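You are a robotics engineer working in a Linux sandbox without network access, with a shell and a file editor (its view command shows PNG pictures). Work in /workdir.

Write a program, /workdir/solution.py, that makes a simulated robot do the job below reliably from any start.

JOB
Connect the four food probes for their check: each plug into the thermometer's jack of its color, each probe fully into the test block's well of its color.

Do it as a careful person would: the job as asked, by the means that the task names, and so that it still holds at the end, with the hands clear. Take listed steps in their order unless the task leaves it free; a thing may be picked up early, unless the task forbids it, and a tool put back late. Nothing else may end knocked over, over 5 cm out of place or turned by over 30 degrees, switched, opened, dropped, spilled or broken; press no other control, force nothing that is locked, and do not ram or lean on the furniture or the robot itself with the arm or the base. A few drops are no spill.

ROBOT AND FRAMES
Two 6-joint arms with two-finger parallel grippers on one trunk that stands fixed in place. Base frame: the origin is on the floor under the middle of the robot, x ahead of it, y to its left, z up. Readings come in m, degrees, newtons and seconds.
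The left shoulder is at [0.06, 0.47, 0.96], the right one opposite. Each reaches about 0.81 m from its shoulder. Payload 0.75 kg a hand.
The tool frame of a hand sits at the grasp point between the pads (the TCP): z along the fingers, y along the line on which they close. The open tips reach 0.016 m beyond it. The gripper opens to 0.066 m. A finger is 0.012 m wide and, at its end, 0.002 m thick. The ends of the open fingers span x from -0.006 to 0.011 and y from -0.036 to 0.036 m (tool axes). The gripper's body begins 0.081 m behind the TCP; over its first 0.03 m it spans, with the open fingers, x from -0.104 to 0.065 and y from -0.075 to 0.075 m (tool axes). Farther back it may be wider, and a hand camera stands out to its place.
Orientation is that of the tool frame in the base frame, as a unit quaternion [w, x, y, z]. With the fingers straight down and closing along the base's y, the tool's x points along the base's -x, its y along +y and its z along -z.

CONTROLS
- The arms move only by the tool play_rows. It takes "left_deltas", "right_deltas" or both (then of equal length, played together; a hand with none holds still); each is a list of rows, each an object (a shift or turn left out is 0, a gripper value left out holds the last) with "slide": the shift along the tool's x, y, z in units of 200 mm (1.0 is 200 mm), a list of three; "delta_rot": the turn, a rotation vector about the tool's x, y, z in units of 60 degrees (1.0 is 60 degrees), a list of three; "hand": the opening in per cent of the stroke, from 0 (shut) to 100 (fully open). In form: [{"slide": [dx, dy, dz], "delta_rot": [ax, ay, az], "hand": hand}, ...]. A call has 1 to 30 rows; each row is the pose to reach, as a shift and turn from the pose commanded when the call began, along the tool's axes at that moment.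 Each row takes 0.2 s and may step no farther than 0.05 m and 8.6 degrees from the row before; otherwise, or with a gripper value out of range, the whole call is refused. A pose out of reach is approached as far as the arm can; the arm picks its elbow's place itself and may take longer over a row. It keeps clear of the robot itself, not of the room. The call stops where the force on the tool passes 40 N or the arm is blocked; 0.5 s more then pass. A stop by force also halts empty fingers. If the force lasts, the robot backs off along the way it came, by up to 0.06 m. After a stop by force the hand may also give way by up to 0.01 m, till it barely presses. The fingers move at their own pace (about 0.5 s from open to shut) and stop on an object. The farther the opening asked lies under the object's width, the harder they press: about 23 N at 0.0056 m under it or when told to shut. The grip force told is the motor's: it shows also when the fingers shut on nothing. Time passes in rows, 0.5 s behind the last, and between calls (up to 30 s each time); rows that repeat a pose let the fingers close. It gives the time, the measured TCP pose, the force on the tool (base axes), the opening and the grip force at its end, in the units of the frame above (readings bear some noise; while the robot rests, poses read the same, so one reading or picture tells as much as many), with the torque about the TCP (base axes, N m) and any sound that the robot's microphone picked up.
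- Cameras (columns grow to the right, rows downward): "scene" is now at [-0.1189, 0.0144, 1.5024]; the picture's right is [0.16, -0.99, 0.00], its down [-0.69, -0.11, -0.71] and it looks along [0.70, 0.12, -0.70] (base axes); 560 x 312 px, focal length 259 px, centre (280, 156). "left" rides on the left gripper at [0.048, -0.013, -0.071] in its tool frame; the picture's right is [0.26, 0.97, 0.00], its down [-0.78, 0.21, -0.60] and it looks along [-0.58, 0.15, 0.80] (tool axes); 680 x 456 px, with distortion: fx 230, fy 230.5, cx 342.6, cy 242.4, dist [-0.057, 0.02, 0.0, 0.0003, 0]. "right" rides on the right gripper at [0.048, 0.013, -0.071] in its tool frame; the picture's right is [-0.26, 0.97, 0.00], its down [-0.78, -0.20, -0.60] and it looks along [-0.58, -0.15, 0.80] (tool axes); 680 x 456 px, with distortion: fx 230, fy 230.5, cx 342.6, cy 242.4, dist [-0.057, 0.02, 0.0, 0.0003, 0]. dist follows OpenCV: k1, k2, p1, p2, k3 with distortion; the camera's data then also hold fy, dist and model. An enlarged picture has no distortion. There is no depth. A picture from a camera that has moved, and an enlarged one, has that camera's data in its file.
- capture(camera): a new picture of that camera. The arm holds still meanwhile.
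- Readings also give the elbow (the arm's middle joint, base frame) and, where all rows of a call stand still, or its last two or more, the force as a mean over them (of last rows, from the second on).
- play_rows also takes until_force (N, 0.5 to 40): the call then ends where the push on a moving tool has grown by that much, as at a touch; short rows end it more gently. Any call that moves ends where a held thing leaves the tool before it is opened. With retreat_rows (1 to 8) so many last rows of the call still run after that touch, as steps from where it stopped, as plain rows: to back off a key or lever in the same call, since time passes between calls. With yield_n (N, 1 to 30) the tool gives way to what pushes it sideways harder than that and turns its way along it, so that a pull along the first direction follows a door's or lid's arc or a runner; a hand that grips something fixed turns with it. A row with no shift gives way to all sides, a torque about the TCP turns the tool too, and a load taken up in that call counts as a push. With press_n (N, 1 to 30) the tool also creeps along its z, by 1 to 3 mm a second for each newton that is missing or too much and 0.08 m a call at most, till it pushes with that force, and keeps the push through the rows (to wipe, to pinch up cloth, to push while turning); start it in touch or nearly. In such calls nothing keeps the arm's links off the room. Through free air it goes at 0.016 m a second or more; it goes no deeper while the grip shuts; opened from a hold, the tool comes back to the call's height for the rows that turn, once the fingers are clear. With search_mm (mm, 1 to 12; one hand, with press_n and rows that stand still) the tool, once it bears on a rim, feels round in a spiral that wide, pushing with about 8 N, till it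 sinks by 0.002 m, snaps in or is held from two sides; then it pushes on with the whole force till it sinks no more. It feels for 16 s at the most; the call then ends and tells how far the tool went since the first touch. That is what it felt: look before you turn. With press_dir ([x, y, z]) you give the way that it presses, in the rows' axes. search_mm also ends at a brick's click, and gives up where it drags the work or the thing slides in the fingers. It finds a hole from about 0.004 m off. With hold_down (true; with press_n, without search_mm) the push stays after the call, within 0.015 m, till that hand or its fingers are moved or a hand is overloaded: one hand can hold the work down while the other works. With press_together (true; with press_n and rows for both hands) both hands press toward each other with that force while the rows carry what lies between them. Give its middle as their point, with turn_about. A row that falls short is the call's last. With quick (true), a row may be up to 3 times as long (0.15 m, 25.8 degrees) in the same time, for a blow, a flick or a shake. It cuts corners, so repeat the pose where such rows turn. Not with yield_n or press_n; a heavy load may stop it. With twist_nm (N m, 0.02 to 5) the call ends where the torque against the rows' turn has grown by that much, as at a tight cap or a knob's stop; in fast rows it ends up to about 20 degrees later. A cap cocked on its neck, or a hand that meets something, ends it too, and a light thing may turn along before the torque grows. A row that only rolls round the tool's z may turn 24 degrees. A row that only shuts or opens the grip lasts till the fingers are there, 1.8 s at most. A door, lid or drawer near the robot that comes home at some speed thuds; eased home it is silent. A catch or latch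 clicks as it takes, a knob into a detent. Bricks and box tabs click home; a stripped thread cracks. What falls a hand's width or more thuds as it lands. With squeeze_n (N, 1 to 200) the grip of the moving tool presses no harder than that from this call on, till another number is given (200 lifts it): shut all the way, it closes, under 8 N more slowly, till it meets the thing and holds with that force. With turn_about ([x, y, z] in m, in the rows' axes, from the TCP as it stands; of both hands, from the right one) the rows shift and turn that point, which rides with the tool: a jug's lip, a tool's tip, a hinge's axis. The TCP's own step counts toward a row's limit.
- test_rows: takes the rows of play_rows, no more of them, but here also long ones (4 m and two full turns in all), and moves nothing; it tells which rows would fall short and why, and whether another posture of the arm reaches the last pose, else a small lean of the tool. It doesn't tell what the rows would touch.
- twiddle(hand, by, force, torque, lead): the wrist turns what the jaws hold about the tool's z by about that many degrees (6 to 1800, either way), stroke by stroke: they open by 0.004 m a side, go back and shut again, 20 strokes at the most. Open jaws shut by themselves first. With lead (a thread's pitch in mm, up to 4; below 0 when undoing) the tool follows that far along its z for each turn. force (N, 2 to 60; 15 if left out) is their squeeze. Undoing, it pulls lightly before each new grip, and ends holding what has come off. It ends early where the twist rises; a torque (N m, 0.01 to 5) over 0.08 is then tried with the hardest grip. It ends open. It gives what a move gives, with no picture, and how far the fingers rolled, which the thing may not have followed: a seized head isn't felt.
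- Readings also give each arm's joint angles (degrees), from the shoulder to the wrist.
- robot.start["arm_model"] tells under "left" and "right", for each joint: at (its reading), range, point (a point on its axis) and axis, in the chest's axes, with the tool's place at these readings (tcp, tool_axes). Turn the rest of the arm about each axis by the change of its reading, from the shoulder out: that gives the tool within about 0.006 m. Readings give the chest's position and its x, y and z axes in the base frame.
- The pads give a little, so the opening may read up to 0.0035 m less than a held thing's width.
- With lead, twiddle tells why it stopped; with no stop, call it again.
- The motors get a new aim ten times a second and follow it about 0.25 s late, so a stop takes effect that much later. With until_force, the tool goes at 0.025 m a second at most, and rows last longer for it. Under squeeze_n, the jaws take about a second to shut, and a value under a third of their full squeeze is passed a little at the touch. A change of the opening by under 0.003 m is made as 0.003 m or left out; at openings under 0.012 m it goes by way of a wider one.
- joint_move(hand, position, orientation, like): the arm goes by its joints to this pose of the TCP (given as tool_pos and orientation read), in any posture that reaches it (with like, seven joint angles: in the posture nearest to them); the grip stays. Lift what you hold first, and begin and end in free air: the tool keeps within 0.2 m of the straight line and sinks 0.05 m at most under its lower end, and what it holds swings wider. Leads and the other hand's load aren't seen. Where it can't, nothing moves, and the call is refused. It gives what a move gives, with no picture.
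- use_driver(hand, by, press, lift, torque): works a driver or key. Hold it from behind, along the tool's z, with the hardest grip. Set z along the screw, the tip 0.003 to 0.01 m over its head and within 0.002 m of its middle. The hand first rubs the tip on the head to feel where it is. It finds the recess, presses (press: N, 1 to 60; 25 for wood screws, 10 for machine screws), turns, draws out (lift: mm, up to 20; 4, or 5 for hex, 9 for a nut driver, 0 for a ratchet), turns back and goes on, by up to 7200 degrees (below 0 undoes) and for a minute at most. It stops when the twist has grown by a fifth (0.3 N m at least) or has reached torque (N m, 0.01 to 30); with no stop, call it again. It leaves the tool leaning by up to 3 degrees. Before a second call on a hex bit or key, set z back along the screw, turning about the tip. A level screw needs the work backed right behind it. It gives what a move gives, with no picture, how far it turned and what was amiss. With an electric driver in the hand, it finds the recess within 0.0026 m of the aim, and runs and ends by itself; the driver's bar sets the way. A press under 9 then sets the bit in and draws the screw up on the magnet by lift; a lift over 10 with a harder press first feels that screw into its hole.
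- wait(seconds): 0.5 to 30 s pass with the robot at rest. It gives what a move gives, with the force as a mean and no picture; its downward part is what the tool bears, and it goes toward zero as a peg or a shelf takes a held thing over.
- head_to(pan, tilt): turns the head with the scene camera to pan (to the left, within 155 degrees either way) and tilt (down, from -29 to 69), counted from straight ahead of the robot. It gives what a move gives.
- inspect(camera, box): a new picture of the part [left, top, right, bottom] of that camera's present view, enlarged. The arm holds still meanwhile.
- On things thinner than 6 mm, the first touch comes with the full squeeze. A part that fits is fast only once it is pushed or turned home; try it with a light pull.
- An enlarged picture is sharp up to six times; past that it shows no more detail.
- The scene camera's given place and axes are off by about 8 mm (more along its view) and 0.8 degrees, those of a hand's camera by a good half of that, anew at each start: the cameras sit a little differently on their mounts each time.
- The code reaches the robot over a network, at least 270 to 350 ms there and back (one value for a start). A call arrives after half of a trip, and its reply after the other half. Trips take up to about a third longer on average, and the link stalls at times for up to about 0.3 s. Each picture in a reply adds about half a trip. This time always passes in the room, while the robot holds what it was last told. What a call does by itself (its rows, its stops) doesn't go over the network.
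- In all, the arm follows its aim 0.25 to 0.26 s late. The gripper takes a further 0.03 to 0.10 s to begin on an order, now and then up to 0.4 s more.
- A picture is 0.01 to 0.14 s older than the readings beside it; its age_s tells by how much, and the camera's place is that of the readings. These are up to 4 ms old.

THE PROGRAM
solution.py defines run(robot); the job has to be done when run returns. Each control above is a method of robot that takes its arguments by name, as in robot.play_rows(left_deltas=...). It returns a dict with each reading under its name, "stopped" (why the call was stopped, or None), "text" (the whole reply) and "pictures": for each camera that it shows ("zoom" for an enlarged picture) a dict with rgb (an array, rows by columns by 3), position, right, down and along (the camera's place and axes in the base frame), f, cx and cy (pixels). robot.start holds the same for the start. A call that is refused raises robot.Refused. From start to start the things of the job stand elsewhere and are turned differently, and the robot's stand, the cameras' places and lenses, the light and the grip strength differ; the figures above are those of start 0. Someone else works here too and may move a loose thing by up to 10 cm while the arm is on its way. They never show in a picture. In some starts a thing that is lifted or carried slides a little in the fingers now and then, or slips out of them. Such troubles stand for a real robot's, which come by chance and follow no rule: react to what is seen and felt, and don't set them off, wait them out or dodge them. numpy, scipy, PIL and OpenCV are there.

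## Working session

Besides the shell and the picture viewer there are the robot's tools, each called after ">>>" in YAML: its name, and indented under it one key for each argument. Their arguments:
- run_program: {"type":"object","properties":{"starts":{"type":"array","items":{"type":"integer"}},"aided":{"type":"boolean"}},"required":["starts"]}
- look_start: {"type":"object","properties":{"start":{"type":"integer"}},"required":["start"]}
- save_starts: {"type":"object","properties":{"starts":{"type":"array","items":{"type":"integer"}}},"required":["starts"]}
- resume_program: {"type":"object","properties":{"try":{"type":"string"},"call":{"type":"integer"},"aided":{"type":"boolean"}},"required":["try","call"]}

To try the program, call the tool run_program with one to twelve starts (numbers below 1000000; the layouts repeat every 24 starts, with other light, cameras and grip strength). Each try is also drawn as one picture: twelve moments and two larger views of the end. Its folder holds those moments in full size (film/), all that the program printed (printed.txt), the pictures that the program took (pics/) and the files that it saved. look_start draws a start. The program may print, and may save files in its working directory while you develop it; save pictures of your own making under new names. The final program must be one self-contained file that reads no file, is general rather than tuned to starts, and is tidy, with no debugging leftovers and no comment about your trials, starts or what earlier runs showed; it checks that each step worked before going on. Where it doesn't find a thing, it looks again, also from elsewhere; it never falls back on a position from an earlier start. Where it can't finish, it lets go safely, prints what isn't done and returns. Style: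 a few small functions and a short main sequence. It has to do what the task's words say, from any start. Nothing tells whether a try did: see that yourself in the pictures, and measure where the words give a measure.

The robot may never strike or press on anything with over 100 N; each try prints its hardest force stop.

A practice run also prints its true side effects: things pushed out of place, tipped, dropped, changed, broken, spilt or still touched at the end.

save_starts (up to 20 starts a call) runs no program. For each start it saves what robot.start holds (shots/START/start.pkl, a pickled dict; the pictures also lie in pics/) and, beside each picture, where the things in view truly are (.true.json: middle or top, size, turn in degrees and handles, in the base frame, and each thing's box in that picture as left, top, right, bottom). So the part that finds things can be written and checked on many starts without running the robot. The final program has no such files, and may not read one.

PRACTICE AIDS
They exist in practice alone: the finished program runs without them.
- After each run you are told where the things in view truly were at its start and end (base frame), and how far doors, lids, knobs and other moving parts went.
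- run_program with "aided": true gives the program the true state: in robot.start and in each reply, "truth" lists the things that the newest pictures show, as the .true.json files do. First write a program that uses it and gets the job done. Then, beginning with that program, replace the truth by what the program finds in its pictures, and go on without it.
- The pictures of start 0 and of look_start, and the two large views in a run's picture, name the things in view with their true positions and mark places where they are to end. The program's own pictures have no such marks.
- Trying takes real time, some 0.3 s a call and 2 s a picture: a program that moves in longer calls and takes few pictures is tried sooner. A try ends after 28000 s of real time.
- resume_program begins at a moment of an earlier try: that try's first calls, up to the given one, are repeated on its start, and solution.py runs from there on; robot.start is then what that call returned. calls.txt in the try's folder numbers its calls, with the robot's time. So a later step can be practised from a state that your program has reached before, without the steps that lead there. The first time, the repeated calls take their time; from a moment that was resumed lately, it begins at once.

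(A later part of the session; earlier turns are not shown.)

```bash
cd /workdir && cat src/e_job.py
```

```text
# Choosing a hand and its tilt

TOO_FAR = 120


def grasp(end, pitch, at=-0.005):
    """The tool's pose in the frame of an end, leaning back by pitch, with the fingertips just over the counter."""
    pitch = np.radians(pitch)
    beyond = (end.width / 2 - 0.0015 - 0.005 * abs(np.sin(pitch))) / np.cos(pitch)
    return frame(-Y * pitch, X * at) @ frame(DOWN, Z * (0.016 - beyond))


def sidestep(end, boxes):
    """The turn about a loose end's pin that keeps the fingers' backs off a box close behind it."""
    places = [apply(inv(box.pose), end.pose[:3, 3]) for box in boxes]
    room = min((-x for x, y, _ in places if abs(y) < 0.11), default=1)
    roll = np.radians(22) * ramp(-room, -0.048, -0.026) * end.pose[0, 1]
    return frame(X * roll, Z * abs(roll) * end.opening / 3)


def best_roll(arm, end, hold):
    """The turn about the pin with which this hand best reaches the socket, and what it costs."""
    def cost(roll):
        spare = arm.spare(end.socket @ frame(X * np.radians(roll)) @ end.home @ inv(hold))
        return abs(roll) + 3 * max(abs(roll) - 20, 0) + 5000 * max(0.024 - spare, 0)
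    roll = min(range(-30, 31, 5), key=cost)
    return frame(X * np.radians(roll)), cost(roll)


def best_pitch(arm, end):
    """The pitch of this hand that suits both the place of an end and its socket, and what it costs."""
    def cost(pitch):
        tool = grasp(end, pitch)
        return (min(best_roll(arm, end, inv(tool))[1], TOO_FAR) + abs(pitch - 12)
                + 8000 * max(0.016 - arm.spare(end.pose @ tool), 0))
    pitch = min(range(6, 37, 3), key=cost)
    return pitch, cost(pitch)


# Measuring with a hand's camera


def crowding(view, end, points):
    """How much of the other leads' colours is seen at these points."""
    return sum(view.shows(colour, points, hidden=0).mean() for colour in COLOURS if colour != end.colour)


def sight_end(arm, end, span):
    """Finds a loose end under the hand. Gives the picture."""
    around = apply(end.pose, end.body + np.sign(end.body) * [span, span, 0])
    view = arm.look(around, 10).without(arm.fingers()).uncovered(end.colour)
    pose, _ = seek(view, end.marks, turns(end.pose, 20, 10), span, span / 15)
    guesses = [guess @ frame(X * roll) for guess in along_sight(view, pose, (-0.012, 0, 0.012))
               for roll in np.radians([0, -25, 25, 45])]
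    pose, share = fit(view, end.outline, guesses, 0.015, 0.1)
    note("end", view, end.outline, pose, share=share)  # DEV
    say("end", mm(inv(end.pose) @ pose))  # DEV
    if share < 0.4:
        end.mistaken = True
        raise Trouble("it is not where it was")
    end.pose = levelled(pose)
    return view


def is_reversed(view, end):
    """Whether the lead leaves an end where its pin was thought to be."""
    view = view.without([apply(end.pose, end.body.clip(-end.length / 2))])
    tail = grid(-end.length / 2 - np.array([0.006, 0.009, 0.012, 0.015]), np.linspace(-0.004, 0.004, 9), (-0.003, 0))
    back, front = (view.shows(end.colour, apply(end.pose, way * tail).reshape(4, -1, 3), hidden=0).max(1).mean()
                   for way in ([1, 1, 1], [-1, 1, 1]))
    say("tail", round(float(back), 2), round(float(front), 2))  # DEV
    return front > back + 0.4


def best_grip(view, end):
    """The place along a loose end that leaves the fingers most room. After a failure another is preferred."""
    grips = np.roll(End.GRIPS[end.kind], -end.failures)
    room = grid(np.linspace(-0.008, 0.008, 9), np.linspace(-0.016, 0.016, 17), (-0.003, 0.007, 0.017))
    top = grid(np.linspace(-0.009, 0.009, 10), np.linspace(-0.005, 0.005, 5), [end.width / 2 + 0.002])
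    say("top", [round(float(crowding(view, end, apply(end.pose, top + X * at))), 2) for at in grips])  # DEV
    say("crowd", grips, [round(float(crowding(view, end, apply(end.pose, room + X * at))), 2) for at in grips])  # DEV
    return min(grips, key=lambda at: 3 * abs(at - grips[0])
               + sum(crowding(view, end, apply(end.pose, points + X * at)) for points in (room, top)))


def sight_box(arm, box):
    """Finds a box before the empty hand, and takes from it where the hand truly is."""
    view = arm.look(apply(box.pose, Box.CORNERS * [0.3, 1.2, 1.5]), 15).without(arm.fingers())
    pose, _ = seek(view, box.marks(), [moved(box.pose, Z * z) for z in (-0.01, 0, 0.01)], 0.045, 0.003)
    pose, share = fit(view, box.outline(), along_sight(view, pose, (-0.015, 0, 0.015)), 0.02, 0.1)
    note("box", view, box.outline(), pose, share=share)  # DEV
    true, reading = box.pose @ inv(pose) @ arm.pose, arm.as_read(arm.pose)
    if share < 0.45 or np.linalg.norm(twist(true @ inv(reading))[3:]) > 0.16:
        arm.correct(reading)
        raise Trouble("the box is not where it was")
    arm.correct(true)
    say("box", mm(inv(box.pose) @ pose), "offset", np.round(arm.offset * 1e3), "skew", mm(frame(arm.skew)))  # DEV


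def centred(arm):
    """The pose of the held end, set midway between the fingers. Blur shows it a little toward the farther one."""
    return arm.pose @ moved(arm.hold, Y * (0.0003 * arm.side - arm.hold[1, 3]))


def sight_hold(arm, end):
    """Measures how the fingers hold an end, and sees that no other lead came along."""
    view = arm.look(apply(centred(arm), end.body), 25).without(arm.fingers()[:1])
    slips = grid((0, -0.005, 0.005), (0, -0.004, 0.004), (0, -0.2, 0.2))
    guesses = [centred(arm) @ frame(Y * tilt, [x, 0, z]) for x, z, tilt in slips]
    held, share = fit(view, end.outline, guesses, [0.005, 0.0001, 0.005], [0.01, 0.08, 0.01], (16, 9, 5, 3, 3))
    note("held", view, end.outline, held, share=share, gap=arm.gap * 1e3)  # DEV
    say("hold", mm(inv(arm.hold) @ inv(arm.pose) @ held))  # DEV
    if share < 0.25:
        raise Trouble("it does not show in the fingers")
    arm.hold = inv(arm.pose) @ held
    along, _, up = apply(inv(arm.hold), 0.016 * Z)
    say("tips", round(along * 1e3, 1), round(up * 1e3, 1))  # DEV
    if not (-0.0085 < up < 0.003 and abs(along) < end.length / 2 - 0.001 and abs(arm.hold[2, 0]) < 0.75):
        raise Trouble("it does not sit well in the fingers")
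    top = grid(np.arange(inv(arm.hold)[0, 3] - 0.005, end.length / 2, 0.001), np.linspace(-0.005, 0.005, 7), [0])
    top, pin = top + Z * end.width / 2, grid(np.arange(end.length / 2 + 0.001, end.tip[0] - 0.002, 0.001), [0], [0])
    if crowding(view, end, apply(held, top)) > 0.08 or crowding(view, end, apply(held, pin)) > 0.05:
        raise Trouble("another lead is caught on it")


def find_socket(view, end, socket, known):
    """Where an end's socket is. If its place is known and the fingers hide most of it, that is only touched up."""
    outline = end.box.outline(end.box.places[end.colour])
    guesses = [socket] if known else [socket, seek(view, Box.marks_of(end.colour), [socket], 0.012, 0.001)[0]]
    guesses = [pose for guess in guesses for pose in along_sight(view, guess, (-0.006, 0, 0.006))]
    found, share = fit(view, outline, guesses, 0.008, 0.005 if known else 0.02)
    note("socket", view, outline, found, share=share)  # DEV
    if share > 0.52:
        return found
    if not known:
        raise Trouble("its socket is not where it was")
    return fit(view, outline, [socket], 0.0007, 0.002, (5, 3, 3))[0]


def sight_pin(arm, end, socket, known=True):
    """Measures the socket and the held end in one picture. Gives the socket, and the pin's tip in its frame."""
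    around = np.vstack([apply(centred(arm), end.body), apply(socket, ring(0.016, 8)), apply(socket, Box.LABEL)])
    view = arm.look(around, 10).without(arm.fingers()[:1])
    held = centred(arm)
    past = view.without([*arm.fingers(), apply(held, end.body), apply(held, end.needle)])
    socket = find_socket(past, end, socket, known)
    outline = end.outline_before(inv(held) @ socket)
    guesses = [held @ frame(shift=[x, 0, -x]) for x in (0, -0.0015, 0.0015)]
    held, share = fit(view, outline, guesses, [0.003, 0.0001, 0.003], [0.01, 0.03, 0.01], (16, 10, 6, 4, 3, 3))
    note("pin", view, outline, held, share=share)  # DEV
    say("pin", mm(inv(socket) @ held @ frame(shift=end.tip)), "slip", mm(inv(arm.hold) @ inv(arm.pose) @ held), round(NOTES[-2]["share"], 2), round(share, 2))  # DEV
    if share < 0.2:
        raise Trouble("it does not show in the fingers")
    arm.hold = inv(arm.pose) @ held
    return socket, apply(inv(socket) @ held, end.tip)


# The steps


def calibrate(arm, box):
    """Shows the open fingertips to the hand's camera against the counter, unless that is done."""
    if arm.calibrated:
        return
    for back, aside in ((0.10, 0.06), (0.08, 0), (0.12, 0.1)):
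        arm.travel(frame(DOWN, apply(box.pose, [-back, aside * arm.side, 0.06])), gap=OPEN)
        if arm.find_fingertips():
            return
    raise Trouble(f"the {arm.name} fingertips do not show")


def back_up(arm, box):
    """Slides a light box back with the shut fingers till the ledge behind it holds it. Gives where that is."""
    def before(back, up):
        tips = frame(Z * 0.6 * bearing, box.pose[:3, 3] - X * back + Z * up) @ frame(-Y * np.radians(40))
        return tips @ frame(DOWN) @ frame(shift=-FINGERTIP)
    bearing = np.arctan2(*(box.pose[:3, 3] - arm.shoulder)[1::-1])
    calibrate(arm, box)
    arm.travel(before(0.07, 0.045), gap=OPEN)
    sight_box(arm, box)
    arm.set_gap(0)
    arm.settle(before(0.04, 0.01), 0.004)
    arm.close_in(arm.lag @ before(0.008, 0.01), X)
    push = Push(arm, X)
    try:
        push.on(0.11, 18, 0.005)
    finally:
        push.ease()
        rest = apply(arm.pose, FINGERTIP)[0]
        arm.go(moved(arm.aim, -0.02 * X), moved(arm.aim, 0.08 * Z - 0.05 * X), step=0.02)
    return rest


def take_bearings(arm, end):
    """Looks at the box from over the socket, with the arm posed as it will be there."""
    calibrate(arm, end.box)
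    tool = grasp(end, best_pitch(arm, end)[0])
    roll, _ = best_roll(arm, end, inv(tool))
    arm.travel(end.socket @ frame(shift=[-0.05, 0, 0.075]) @ roll @ tool, gap=OPEN)
    sight_box(arm, end.box)


def grip(arm, end, goal, widest):
    """Sinks the open fingers round an end and closes them; higher up if they pinch more than its body."""
    for rise in (0, 0.003, 0.005):
        arm.settle(moved(goal, rise * Z), (0.004, 0.003, 0.0012))
        if arm.pose[2, 3] > goal[2, 3] + 0.007 or arm.force[2] > 18:
            if end.short is None:
                arm.set_gap(0.056)  # drags aside what a fingertip rests on
            raise Trouble("something lies in the fingers' way")
        arm.set_gap(0)
        say("gap", arm.gap)  # DEV
        if arm.gap < end.width - 0.0035:
            raise Trouble("the fingers missed it")
        if arm.gap < widest:
            arm.hold = inv(arm.pose) @ end.pose
            return
        arm.set_gap(end.opening)
    raise Trouble("the fingers did not get it alone")


def look_over(arm, end, boxes):
    """Brings the hand over a loose end, the right way round. Gives the grasp for it."""
    for _ in range(2):
        pitch, _ = best_pitch(arm, end)
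        over = end.pose @ sidestep(end, boxes) @ grasp(end, pitch)
        arm.travel(moved(over, 0.1 * Z), gap=end.opening)
        arm.go(moved(over, 0.07 * Z))
        view = sight_end(arm, end, 0.04 if end.failures else 0.025)
        if not is_reversed(view, end):
            return grasp(end, pitch, best_grip(view, end))
        end.pose = turned(end.pose, np.pi * Z)
    raise Trouble("it does not show which way it points")


def pick(arm, end, boxes):
    """Takes a loose end, and draws its pin out from under whatever lies on it."""
    tool, lean = look_over(arm, end, boxes), sidestep(end, boxes)
    say("lean", mm(lean))  # DEV
    lag = arm.lag
    for _ in range(3):
        arm.go(*[lag @ moved(end.pose @ lean @ tool, up * Z) for up in (0.05, 0.02)], step=0.015)
        sight_end(arm, end, 0.012)
        lag = (lag + arm.lag) / 2
        say("aside", round((inv(end.pose) @ arm.pose - lean @ tool)[1, 3] * 1e3, 1))  # DEV
        if abs((inv(end.pose) @ arm.pose - lean @ tool)[1, 3]) < 0.003:
            break
    grip(arm, end, end.pose @ lean @ tool, end.width - 0.0002)
    arm.hold = arm.hold @ lean
    arm.go(moved(arm.aim, 0.018 * Z), moved(arm.aim, 0.04 * Z - (end.pin + 0.005) * end.pose[:3, 0]), step=0.015)
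    sight_hold(arm, end)


def carry(arm, end):
    """Brings a held end over its socket, high enough that its lead is laid over the others."""
    roll, cost = best_roll(arm, end, arm.hold)
    arm.go(moved(arm.aim, 0.045 * Z), step=0.02)
    arm.travel(end.socket @ frame(shift=[-0.03, 0, 0.065] - end.tip) @ roll @ inv(arm.hold))
    if cost > TOO_FAR + 30:
        raise Trouble(f"the {arm.name} hand can't reach the socket with this hold")
    sight_hold(arm, end)


def sight_line(arm, end):
    """The way in which the camera looks at the pin's tip, in the end's frame, scaled to 1 along the pin."""
    way = end.tip - (inv(arm.hold) @ arm.mount)[:3, 3]
    return way / way[0]


def is_in(tip):
    """Whether a pin's tip, given in the socket's frame, is in the hole."""
    return tip[0] > 0.004 and np.linalg.norm(tip[1:]) < 0.005


def hover(arm, end, goal, lag, back):
    """Brings the pin's tip to so far before a goal, along the camera's line of sight."""
    way = sight_line(arm, end)
    before = goal @ frame(shift=-end.tip - back * way) @ inv(arm.hold)
    arm.close_in(lag @ before, unit(goal[:3, :3] @ way))


def spot_socket(arm, end, roll):
    """Measures the socket from a little aside, where the fingers hide less of it."""
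    for aside in (0.009, 0.018, 0.027):
        hover(arm, end, end.socket @ moved(roll, -aside * arm.side * Y), arm.lag, 0.012 + aside / 2)
        with contextlib.suppress(Trouble):
            return sight_pin(arm, end, end.socket, known=False)[0]
    raise Trouble("its socket does not show")


def line_up(arm, end, socket, aim_at, lag):
    """Brings the pin's tip just before a pose in the socket's frame.

    Gives the socket, the joints' lag and the move that sets the tip on that point.
    """
    for turn in range(6):
        hover(arm, end, socket @ aim_at, lag, 0.007)
        socket, tip = sight_pin(arm, end, socket)
        lag, left = (lag + arm.lag) / 2, aim_at[:3, 3] - tip
        way = (inv(socket) @ arm.pose @ arm.hold)[:3, :3] @ sight_line(arm, end)
        miss = way * left[0] / way[0] - left
        say("miss", np.round(miss * 1e3, 1))  # DEV
        if is_in(tip):
            return socket, lag, np.zeros(3)
        if 0.003 < left[0] < 0.011 and np.linalg.norm(miss) < 0.0015 + 0.0004 * turn:
            return socket, lag, socket[:3, :3] @ left * (1 + 0.0005 / left[0])
    raise Trouble("it can't be lined up with its socket")


def enter(arm, end):
    """Feeds the pin of a held end into its socket. Gives the push that is under way."""
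    roll, bias = best_roll(arm, end, arm.hold)[0], 0.0007 * arm.side * Y
    socket, lag = spot_socket(arm, end, roll), arm.lag
    for aside in np.vstack([np.zeros((3, 3)), ring(0.001, 4)]):
        socket, lag, way = line_up(arm, end, socket, moved(roll, bias + aside), lag)
        arm.go(moved(arm.aim, way), step=0.003)
        push = Push(arm, socket[:3, 0])
        push.on(0.007, 8, 0.002)
        socket, tip = sight_pin(arm, end, socket)
        if push.snapped or is_in(tip):
            end.short, end.force = max(end.pin - tip[0], 0.003), 0
            return push
        bias = bias - 0.4 * np.clip(tip * [0, 1, 1], -0.002, 0.002)
        push.ease()
        arm.go(moved(arm.aim, 0.008 * Z - push.way * (push.gone + 0.014)), step=0.006)
    raise Trouble("its pin does not find the hole")


def seat(end, push):
    """Pushes an end whose pin is in the socket till it snaps, and once more. It must have gone the whole way."""
    limit = push.gone + end.short
    push.on(limit, 6, 0.004)
    force = push.home(limit + 0.012)
    if push.snapped:
        end.force = force
        push.thrust(force)
    left = limit - push.gone
    end.short = 0 if push.snapped and left < 0.0008 else max(left, 0.003)
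    push.ease()
    if end.short != 0:
        raise Trouble("it did not go fully home")


def press(end, push):
    """Presses an end that has snapped in before right to the bottom."""
    push.on(0.01, 6, 0.004)
    push.home(0.02, end.force + 5)
    push.ease()
    end.short = 0


def take_again(arm, end):
    """Takes hold of an end whose pin is in its socket. Gives the push to go on with."""
    tool = grasp(end, best_pitch(arm, end)[0])
    goal = end.pose @ best_roll(arm, end, inv(tool))[0] @ tool
    arm.go(*[arm.lag @ goal @ frame(shift=-Z * back) for back in (0.05, 0.02)], step=0.015, gap=end.opening)
    grip(arm, end, goal, 1.5 * end.width)
    return Push(arm, end.socket[:3, 0])


@contextlib.contextmanager
def tilted(arm, handle, boxes):
    """Holds the front of a box just off the counter by an end that is seated in it, then presses that home again."""
    say("plan", handle.name, arm.name, 0, 0, mm(np.eye(4)))  # DEV
    take_bearings(arm, handle)
    try:
        push, lift = take_again(arm, handle), Push(arm, Z)
        try:
            lift.on(0.006, 10, 0.003)
            yield
        finally:
            arm.go(lift.aim, step=0.006)
            press(handle, push)
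    finally:
        let_go(arm, handle, boxes)
        arm.park()


def connect(arm, end, boxes, handle):
    """Seats an end. Given a handle, the other hand tilts the box while the end's lead is drawn out from under it."""
    take_bearings(arm, end)
    if end.short is not None:
        finish = press if end.force else seat
        finish(end, take_again(arm, end))
        return
    if handle is None:
        pick(arm, end, boxes)
    else:
        arm.park()
        with tilted(arm.partner, handle, boxes):
            pick(arm, end, boxes)
            arm.go(moved(arm.aim, -0.13 * X - 0.012 * Z), step=0.015)
            say("pulled", arm.force)  # DEV
    carry(arm, end)
    seat(end, enter(arm, end))


def put_down(arm, end):
    """Lays a held end on the counter under the hand, clear of the box and of the counter's edge."""
    spot, face = levelled(arm.pose @ arm.hold), end.socket[0, 3]
    back = max(apply(spot, end.tip)[0] - face + 0.035, 0) + min(spot[0, 3] - face + 0.15, 0)
    spot = moved(spot, [-back, 0, COUNTER + end.width / 2 + 0.002 - spot[2, 3]])
    spot = arm.drawn_in(spot @ inv(arm.hold), 0.025)
    arm.go(moved(arm.aim, -back * X), arm.lag @ moved(spot, 0.02 * Z), step=0.015)
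    arm.settle(spot, (0.01, 0.01, 0.003))


def let_go(arm, end, boxes):
    """Leaves an end in its socket or on the counter, and lifts the hand clear.

    From the counter the hand rises toward the boxes, so that a lead that lies round a finger goes slack and drops.
    """
    if arm.hold is not None and end.short is None:
        with contextlib.suppress(Trouble):
            put_down(arm, end)
    arm.hold = None
    with contextlib.suppress(Trouble):
        arm.set_gap(np.clip(arm.gap, end.opening, OPEN))
        up, away = arm.aim @ frame(shift=-0.04 * Z), -0.03 * X
        arm.go(up, step=0.02)
        if end.short is None:
            away = (np.mean([box.pose[:3, 3] for box in boxes], 0) - 0.06 * X - arm.pose[:3, 3]) * [1, 0.4, 0]
            away *= 0.09 / max(np.linalg.norm(away), 0.09)
            arm.go(moved(up, 0.02 * Z + away), step=0.02)
        arm.go(moved(up, 0.07 * Z + away), step=0.02, gap=OPEN)
```

```bash
cd /workdir && cat src/f_main.py src/z_dev.py; cat rv.py; ls runs | tail -30
```

```text
# The job

TRIES = 8


class Bench:
    """The arms, and what is known of the boxes and the ends."""

    def __init__(self, robot):
        self.robot, self.arms = robot, [Arm(robot, name) for name in ("left", "right")]
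        self.arms[0].partner, self.arms[1].partner = self.arms[::-1]
        self.ends = [End(kind, colour) for kind in End.SIZES for colour in COLOURS]
        self.boxes = {}
        self.rests = dict.fromkeys(End.SIZES, np.inf)  # how far back a box has to stand to bear on the ledge

    def survey(self):
        """Finds the boxes and the ends, with the arms out of the way. Looks from elsewhere for what is missing."""
        for arm in self.arms:
            arm.park()
        for pan, most_yaw in ((0, 40), (12, 40), (-12, 80), (0, 80)):
            view = take_overview(self.robot, pan)
            self.boxes = find_boxes(view, most_yaw)
            if self.boxes:
                break
        else:
            raise Trouble("the thermometer and the test block are not both in sight")
        check_sockets(view, self.ends, self.boxes)
        find_ends(view, self.ends)
        for end in self.ends:
            end.caught &= bool(view.shows(end.colour, apply(end.box.pose, Box.FLANKS)).max() > 0.6)

    def search(self, end):
        """Looks down on the counter from each hand, for an end that the head does not see."""
        end.pose, end.mistaken = None, False
        for arm in self.arms:
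            spot = np.array([end.socket[0, 3] - 0.16, 0.25 * arm.side, 1.15])
            arm.travel(frame(-Y * np.radians(10), spot) @ frame(DOWN), gap=OPEN)
            view = arm.look(spot + grid((-0.1, 0.2), (-0.4, 0.4), [COUNTER - spot[2]]), 0)
            find_ends(view, self.ends)
            arm.park()
            if end.pose is not None:
                return
        raise Trouble("it is not in sight")

    def handles(self, end):
        """The ends that are seated in the same box."""
        return [other for other in self.ends if other.box is end.box and other.short == 0]

    def next_end(self):
        """Plugs come before probes, and sockets nearer to the other box first, so that no lead is in the way.

        An end waits for the others if it keeps failing, needs a handle on its box or has a pin lying beside it.
        """
        def rank(end):
            waits = end.caught and not self.handles(end) or any(other.hinders(end) for other in self.ends)
            return end.kind != "plug", end.failures // 2, waits, abs(end.socket[1, 3] - middle)
        middle = np.mean([box.pose[1, 3] for box in self.boxes.values()])
        return min((end for end in self.ends if end.short != 0 and end.failures < TRIES), key=rank, default=None)

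    def work_on(self, end):
        """Does the next step for an end: backs its box up with the nearer hand, or connects it."""
        say("rest", end.kind, round(end.box.pose[0, 3] - self.rests[end.kind], 4), end.caught)  # DEV
        if end.box.pose[0, 3] < self.rests[end.kind]:
            arm = min(self.arms, key=lambda arm: np.linalg.norm(arm.shoulder - end.box.pose[:3, 3]))
            self.rests[end.kind] = back_up(arm, end.box) - 0.012
            return
        self.rests[end.kind] = max(self.rests[end.kind], end.box.pose[0, 3] - 0.005)
        if end.pose is None or end.mistaken:
            self.search(end)
        arm = min(self.arms, key=lambda arm: best_pitch(arm, end)[1])
        say("plan", end.name, arm.name, *map(round, best_pitch(arm, end)), mm(best_roll(arm, end, inv(grasp(end, best_pitch(arm, end)[0])))[0]), "at", mm(inv(end.box.pose) @ end.pose))  # DEV
        handles = self.handles(end) if end.caught else []
        handle = min(handles, key=lambda other: other.pose[1, 3] * arm.side, default=None)
        try:
            connect(arm, end, self.boxes.values(), handle)
        finally:
            let_go(arm, end, self.boxes.values())


def run(robot):
    bench = Bench(robot)
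    try:
        for _ in range(TRIES * len(bench.ends)):
            bench.survey()
            end = bench.next_end()
            if end is None:
                break
            try:
                bench.work_on(end)
            except (Trouble, robot.Refused) as trouble:
                end.failures += 1
                print(f"{end.name}: {trouble}")
                say("TROUBLE", end.name, trouble)  # DEV
    except (Trouble, robot.Refused) as trouble:
        print(trouble)
    left = [end.name for end in bench.ends if end.short != 0]
    print("Not connected: " + ", ".join(left) if left else "All plugs and probes are seated.")


import pickle
np.set_printoptions(precision=4, suppress=True, linewidth=200)
LOG, NOTES = [], []
def mm(T):
    t = twist(T); return f"{np.round(t[:3]*1e3,1)} {np.round(np.degrees(t[3:]),1)}"
def note(tag, view=None, outline=None, pose=None, **data):
    pts = None
    if outline is not None:
        pts = np.vstack([view.project(apply(pose, p)) for _, p, _ in outline((inv(pose) @ view.pose)[:3, 3])]).astype(np.float32)
    NOTES.append(dict(call=len(LOG), tag=tag, pts=pts, pose=pose, clear=None if view is None else np.packbits(view.clear > .5), shape=None if view is None else view.clear.shape, **data))
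def say(*a):
    NOTES.append(dict(call=len(LOG), tag='say', text=' '.join(str(x) for x in a)))
class Recorder:
    def __init__(s, robot):
        s.robot, s.start, s.Refused = robot, robot.start, robot.Refused
    def __getattr__(s, name):
        def call(**k):
            r = getattr(s.robot, name)(**k)
            LOG.append((name, k, {**r, 'pictures': {n: {a: b for a, b in p.items() if a != 'rgb'} for n, p in r.get('pictures', {}).items()}}))
            return r
        return call
_run = run
def run(robot):
    try:
        _run(Recorder(robot))
    finally:
        pickle.dump((LOG, NOTES, {**robot.start, 'pictures': {n: {a: b for a, b in p.items() if a != 'rgb'} for n, p in robot.start['pictures'].items()}}), open('log.pkl', 'wb'))
import sys,glob,cv2,numpy as np
run=sys.argv[1]; calls=[]
for part in sys.argv[2].split(','):
    a,*b=part.split('-'); calls+=range(int(a),int(b[0] if b else a)+1)
cols=int(sys.argv[3]); sc=float(sys.argv[4])
C=[l.split() for l in open(f'/workdir/runs/{run}/calls.txt')]
fs=sorted((f for f in glob.glob(f'/workdir/runs/{run}/pics/*.png') if not f.split('/')[-1].startswith('000')),key=lambda f:int(f.split('/')[-1].split('_')[0]))
pc=[int(c[0]) for c in C if c[-1] in('inspect','capture')]
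ims=[]
for c,f in zip(pc,fs):
    if c in calls and 'scene' not in f:
        im=cv2.imread(f); im=cv2.resize((255*(im/255)**.8).astype(np.uint8),(int(680*sc),int(456*sc)),interpolation=cv2.INTER_AREA)
        cv2.putText(im,str(c),(3,16),0,.6,(255,255,0),2); ims.append(im)
while len(ims)%cols: ims.append(ims[0]*0)
cv2.imwrite('/workdir/pics/a.png',np.vstack([np.hstack(ims[i:i+cols]) for i in range(0,len(ims),cols)]))
044_start198
044_start201
044_start202
044_start204
044_start205
044_start207
044_start209
044_start225
044_start267
044_start291
045_start291
046_start291
047_start207
047_start291
047_start315
047_start339
047_start363
047_start387
048_start480
048_start481
048_start482
048_start483
048_start484
048_start485
048_start486
048_start487
048_start488
048_start489
048_start490
048_start491
```

```bash
cd /workdir && for s in 483 488; do echo == $s; cat runs/048_start$s/printed.txt; ls runs/048_start$s; wc -l runs/048_start$s/calls.txt; done; head -130 runs/048_start483/calls.txt | tr '\n' ';'
```

```text
== 483
green probe: something lies in the fingers' way
green probe: its socket does not show
yellow probe: it did not go fully home
yellow probe: it did not go fully home
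green probe: stopped in row 4 (right hand): the force on the tool passed its limit at 41 N (the readings are from after the stop); the commanded pose is now the measured one
green probe: stopped in row 1 (right hand): the force on the tool passed its limit at 53 N (the readings are from after the stop); the commanded pose is now the measured one
yellow probe: it did not go fully home
green probe: stopped in row 1 (right hand): the force on the tool passed its limit at 51 N (the readings are from after the stop); the commanded pose is now the measured one
green probe: stopped in row 3 (right hand): the force on the tool passed its limit at 47 N (the readings are from after the stop); the commanded pose is now the measured one
green probe: something lies in the fingers' way
green probe: stopped in row 4 (right hand): the force on the tool passed its limit at 47 N (the readings are from after the stop); the commanded pose is now the measured one
Not connected: green probe
calls.txt
film
film.png
pics
printed.txt
solution.py
613 runs/048_start483/calls.txt
== 488
green plug: its socket does not show
green plug: stopped in row 3 (right hand): the force on the tool passed its limit at 40 N (the readings are from after the stop); the commanded pose is now the measured one
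yellow plug: it did not go fully home
red plug: stopped in row 5 (left hand): the force on the tool passed its limit at 55 N (the readings are from after the stop); the commanded pose is now the measured one
red plug: stopped in row 4 (left hand): the force on the tool passed its limit at 54 N (the readings are from after the stop); the commanded pose is now the measured one
yellow plug: it did not go fully home
green plug: stopped in row 3 (right hand): the force on the tool passed its limit at 46 N (the readings are from after the stop); the commanded pose is now the measured one
green plug: stopped in row 3 (right hand): the force on the tool passed its limit at 46 N (the readings are from after the stop); the commanded pose is now the measured one
yellow plug: it did not go fully home
yellow plug: it did not go fully home
red plug: stopped in row 1 (left hand): the force on the tool passed its limit at 52 N (the readings are from after the stop); the commanded pose is now the measured one
red plug: it did not go fully home
green plug: it is not where it was
green plug: it is not where it was
yellow plug: it did not go fully home
yellow plug: it did not go fully home
green plug: stopped in row 3 (right hand): the force on the tool passed its limit at 46 N (the readings are from after the stop); the commanded pose is now the measured one
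green plug: stopped in row 2 (right hand): the force on the tool passed its limit at 40 N (the readings are from after the stop); the commanded pose is now the measured one
yellow probe: it is not in sight
yellow probe: it is not in sight
yellow probe: it is not in sight
yellow probe: it is not in sight
yellow probe: it is not in sight
yellow probe: it is not where it was
yellow probe: it is not in sight
yellow probe: it is not where it was
Not connected: green plug, yellow probe
calls.txt
film
film.png
pics
printed.txt
solution.py
1051 runs/048_start488/calls.txt
1 3.2 s play_rows;2 6.4 s play_rows;3 7.8 s head_to;4 8.2 s capture;5 8.7 s inspect;6 9.2 s inspect;7 16.9 s play_rows;8 17.2 s inspect;9 20.4 s play_rows;10 20.7 s inspect;11 22.9 s play_rows;12 24.8 s play_rows;13 25.8 s play_rows;14 28.1 s play_rows;15 29.1 s play_rows;16 30.2 s play_rows;17 31.2 s play_rows;18 32.3 s play_rows;19 33.3 s play_rows;20 34.6 s play_rows;21 35.6 s play_rows;22 36.7 s play_rows;23 37.8 s play_rows;24 38.9 s play_rows;25 39.9 s play_rows;26 41.1 s play_rows;27 42.1 s play_rows;28 44.0 s play_rows;29 46.2 s play_rows;30 49.7 s play_rows;31 51.0 s head_to;32 51.4 s capture;33 51.9 s inspect;34 52.4 s inspect;35 60.9 s play_rows;36 61.2 s inspect;37 65.4 s play_rows;38 66.5 s play_rows;39 66.8 s inspect;40 69.5 s play_rows;41 69.9 s inspect;42 71.5 s play_rows;43 73.2 s play_rows;44 74.8 s play_rows;45 75.2 s inspect;46 77.2 s play_rows;47 81.0 s play_rows;48 81.4 s inspect;49 84.4 s play_rows;50 84.8 s inspect;51 87.5 s play_rows;52 87.8 s inspect;53 89.9 s play_rows;54 90.9 s play_rows;55 92.2 s play_rows;56 93.2 s play_rows;57 94.5 s play_rows;58 95.7 s play_rows;59 96.8 s play_rows;60 97.1 s inspect;61 98.9 s play_rows;62 100.2 s play_rows;63 102.0 s play_rows;64 104.3 s play_rows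;65 106.5 s play_rows;66 108.0 s play_rows;67 109.6 s play_rows;68 111.1 s play_rows;69 112.7 s play_rows;70 116.4 s play_rows;71 117.7 s head_to;72 118.0 s capture;73 118.5 s inspect;74 119.1 s inspect;75 126.5 s play_rows;76 126.9 s inspect;77 130.5 s play_rows;78 131.6 s play_rows;79 131.9 s inspect;80 134.2 s play_rows;81 134.5 s inspect;82 136.4 s play_rows;83 137.5 s play_rows;84 139.1 s play_rows;85 140.8 s play_rows;86 141.1 s inspect;87 143.1 s play_rows;88 146.4 s play_rows;89 146.7 s inspect;90 149.7 s play_rows;91 150.0 s inspect;92 152.7 s play_rows;93 153.1 s inspect;94 155.1 s play_rows;95 156.1 s play_rows;96 157.4 s play_rows;97 158.4 s play_rows;98 159.7 s play_rows;99 160.0 s inspect;100 161.8 s play_rows;101 163.7 s play_rows;102 165.9 s play_rows;103 168.2 s play_rows;104 169.6 s play_rows;105 171.1 s play_rows;106 172.5 s play_rows;107 174.2 s play_rows;108 177.8 s play_rows;109 179.1 s head_to;110 179.4 s capture;111 179.9 s inspect;112 180.4 s inspect;113 187.2 s play_rows;114 187.6 s inspect;115 191.4 s play_rows;116 192.4 s play_rows;117 192.8 s inspect;118 195.0 s play_rows;119 195.4 s inspect;120 197.3 s play_rows;121 198.9 s play_rows;122 200.6 s play_rows;123 200.9 s inspect;124 202.9 s play_rows;125 206.2 s play_rows;126 206.5 s inspect;127 209.5 s play_rows;128 209.9 s inspect;129 212.6 s play_rows;130 212.9 s inspect;
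```

```bash
cd /workdir && awk '$NF=="head_to"{printf "%s ", $1}' runs/048_start483/calls.txt; echo; awk '$NF=="head_to"{printf "%s ", $1}' runs/048_start488/calls.txt; echo; ls runs/048_start483/pics | head -30
```

```text
3 31 71 109 148 187 212 254 272 305 327 378 432 456 473 493 513 533 556 573 593 610 
3 34 76 134 155 194 238 255 274 298 333 371 396 418 443 468 486 563 600 642 664 685 702 743 780 799 825 867 916 960 970 980 990 1000 1010 1024 1034 1048 
000_left.json
000_left.png
000_right.json
000_right.png
000_scene.json
000_scene.png
005_scene.json
005_scene.png
006_zoom.json
006_zoom.png
007_zoom.json
007_zoom.png
010_zoom.json
010_zoom.png
012_zoom.json
012_zoom.png
040_scene.json
040_scene.png
041_zoom.json
041_zoom.png
042_zoom.json
042_zoom.png
045_zoom.json
045_zoom.png
049_zoom.json
049_zoom.png
051_zoom.json
051_zoom.png
056_zoom.json
056_zoom.png
```

View /workdir/runs/048_start483/film.png

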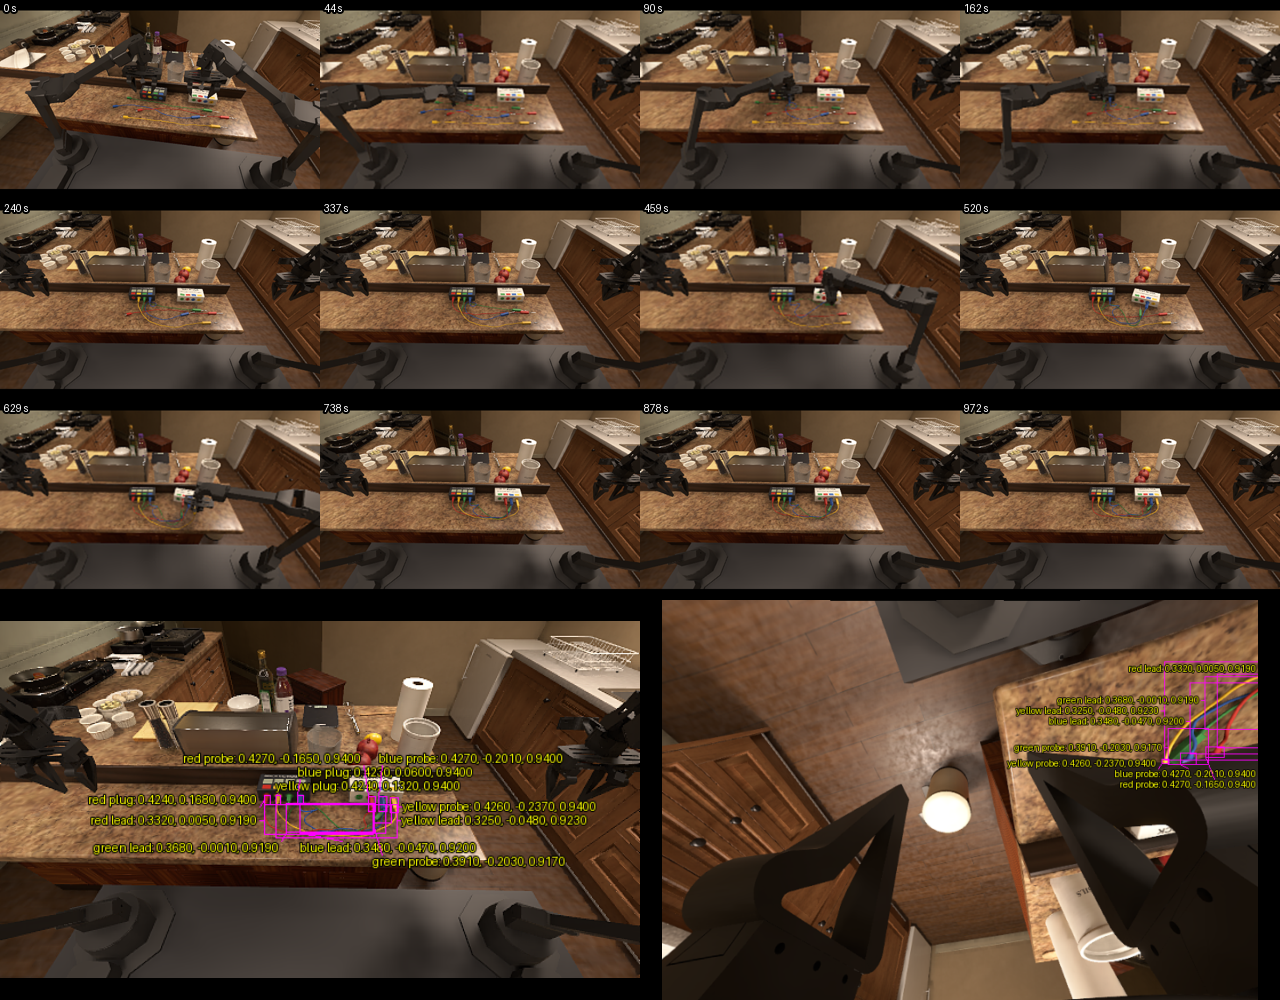

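```bash
cd /workdir && python3 rv.py 048_start483 212-330 4 0.5 && cp pics/a.png pics/b.png && python3 rv.py 048_start488 34-155 4 0.5
```

```text
(no output)
```

View /workdir/pics/b.png

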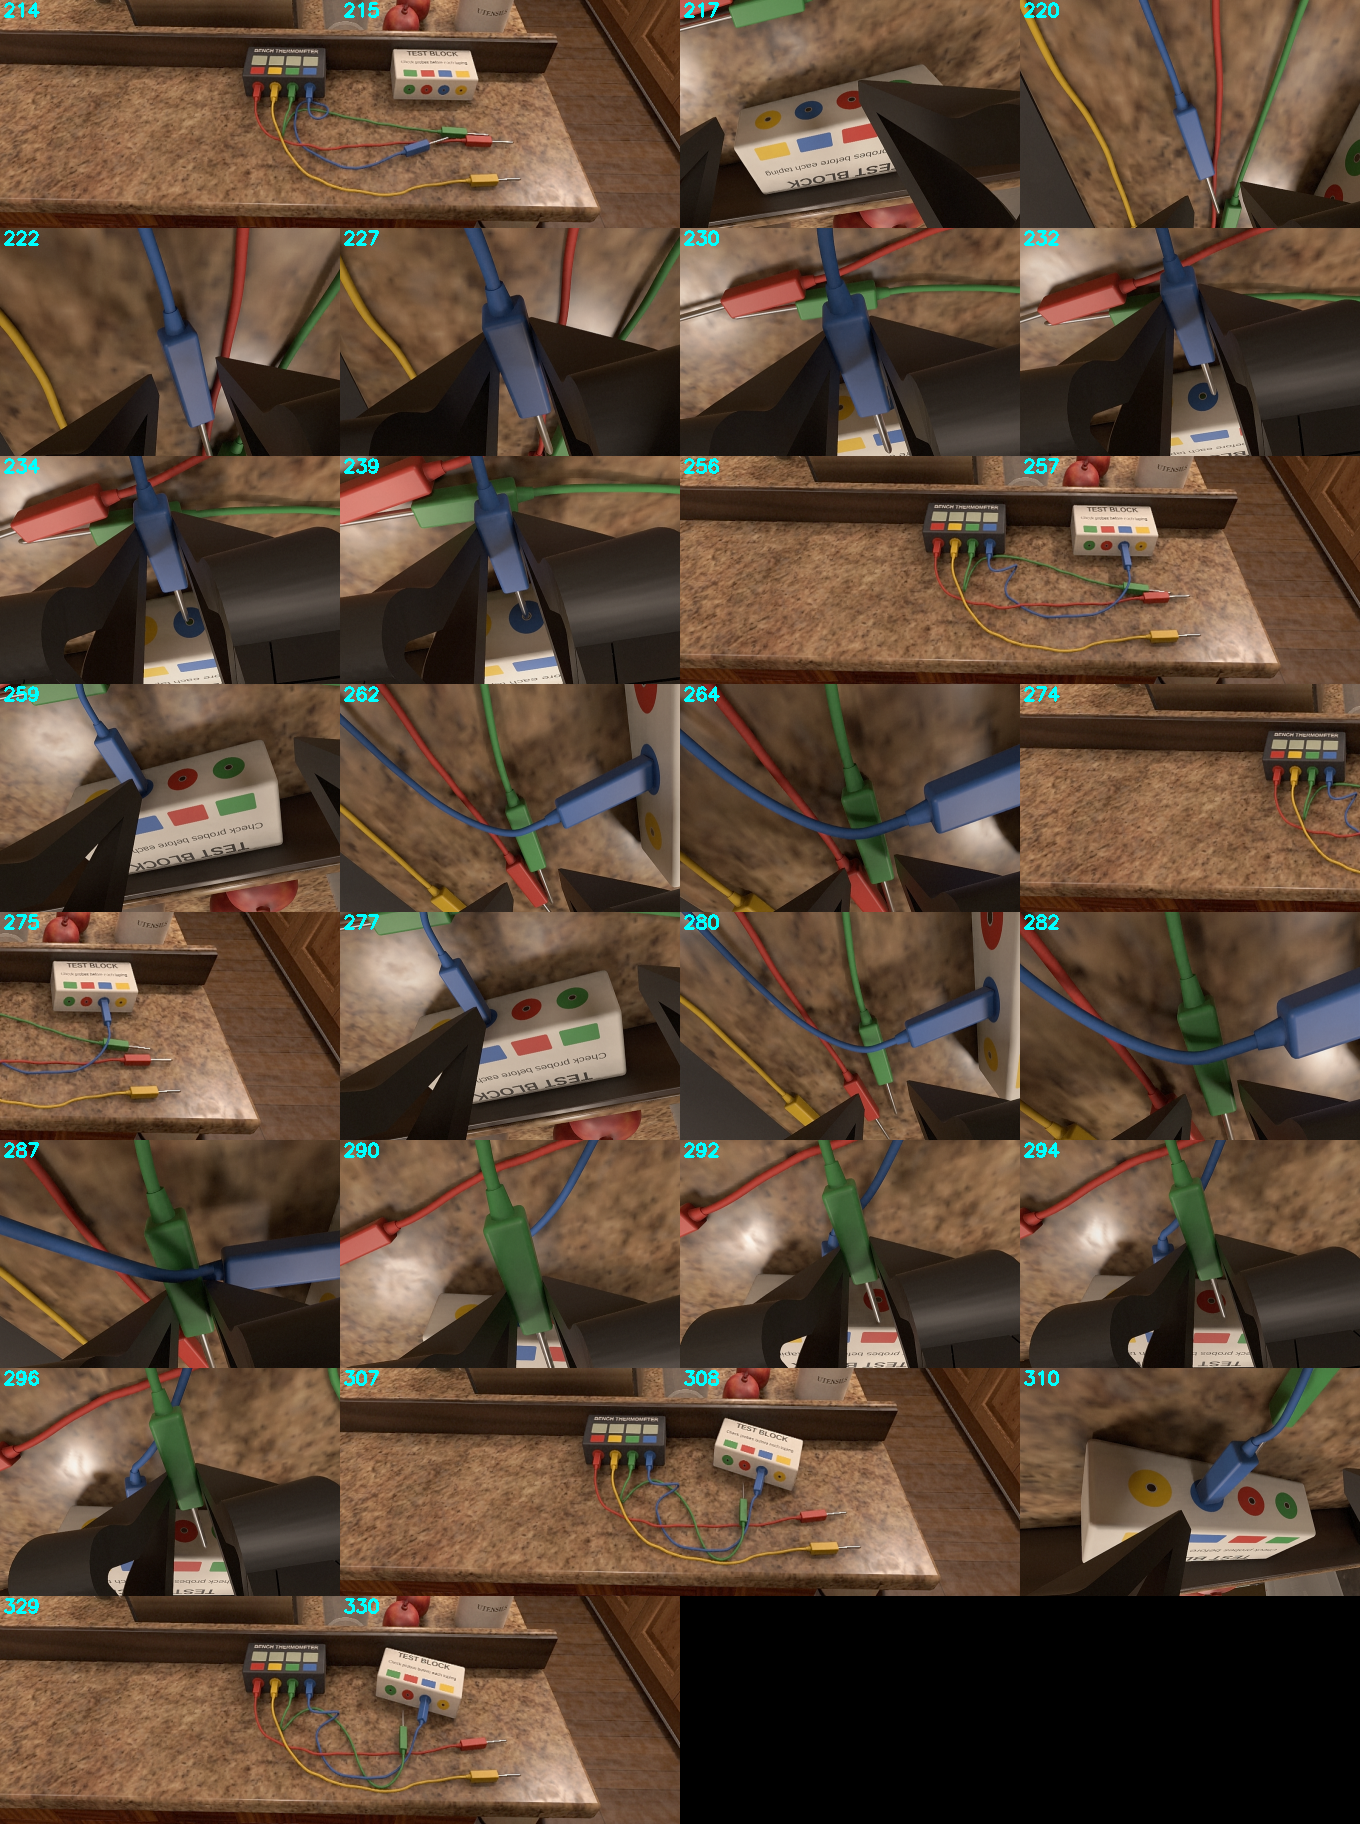

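View /workdir/pics/a.png

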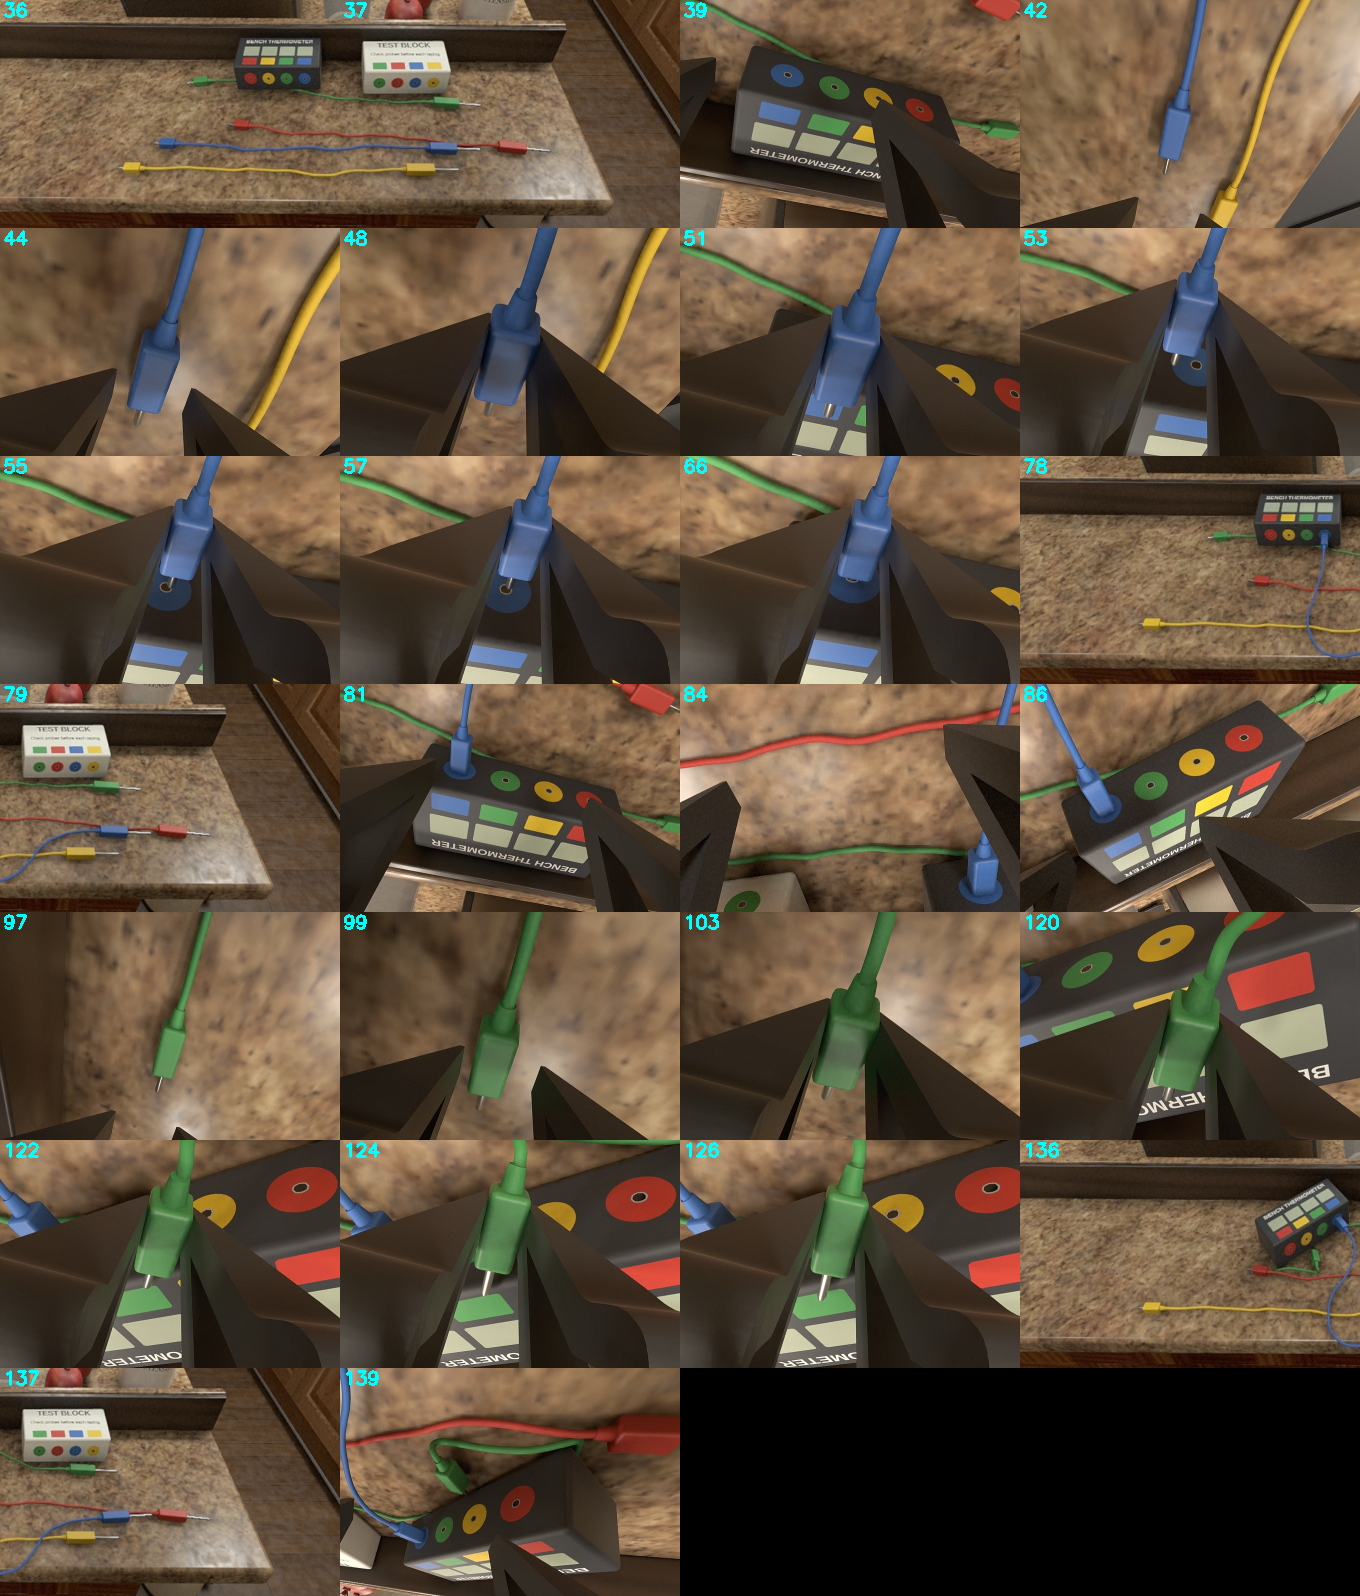

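```bash
cd /workdir && python3 rv.py 048_start483 327-500 5 0.4 && cp pics/a.png pics/b.png && python3 rv.py 048_start488 134-335 5 0.4
```

```text
(no output)
```

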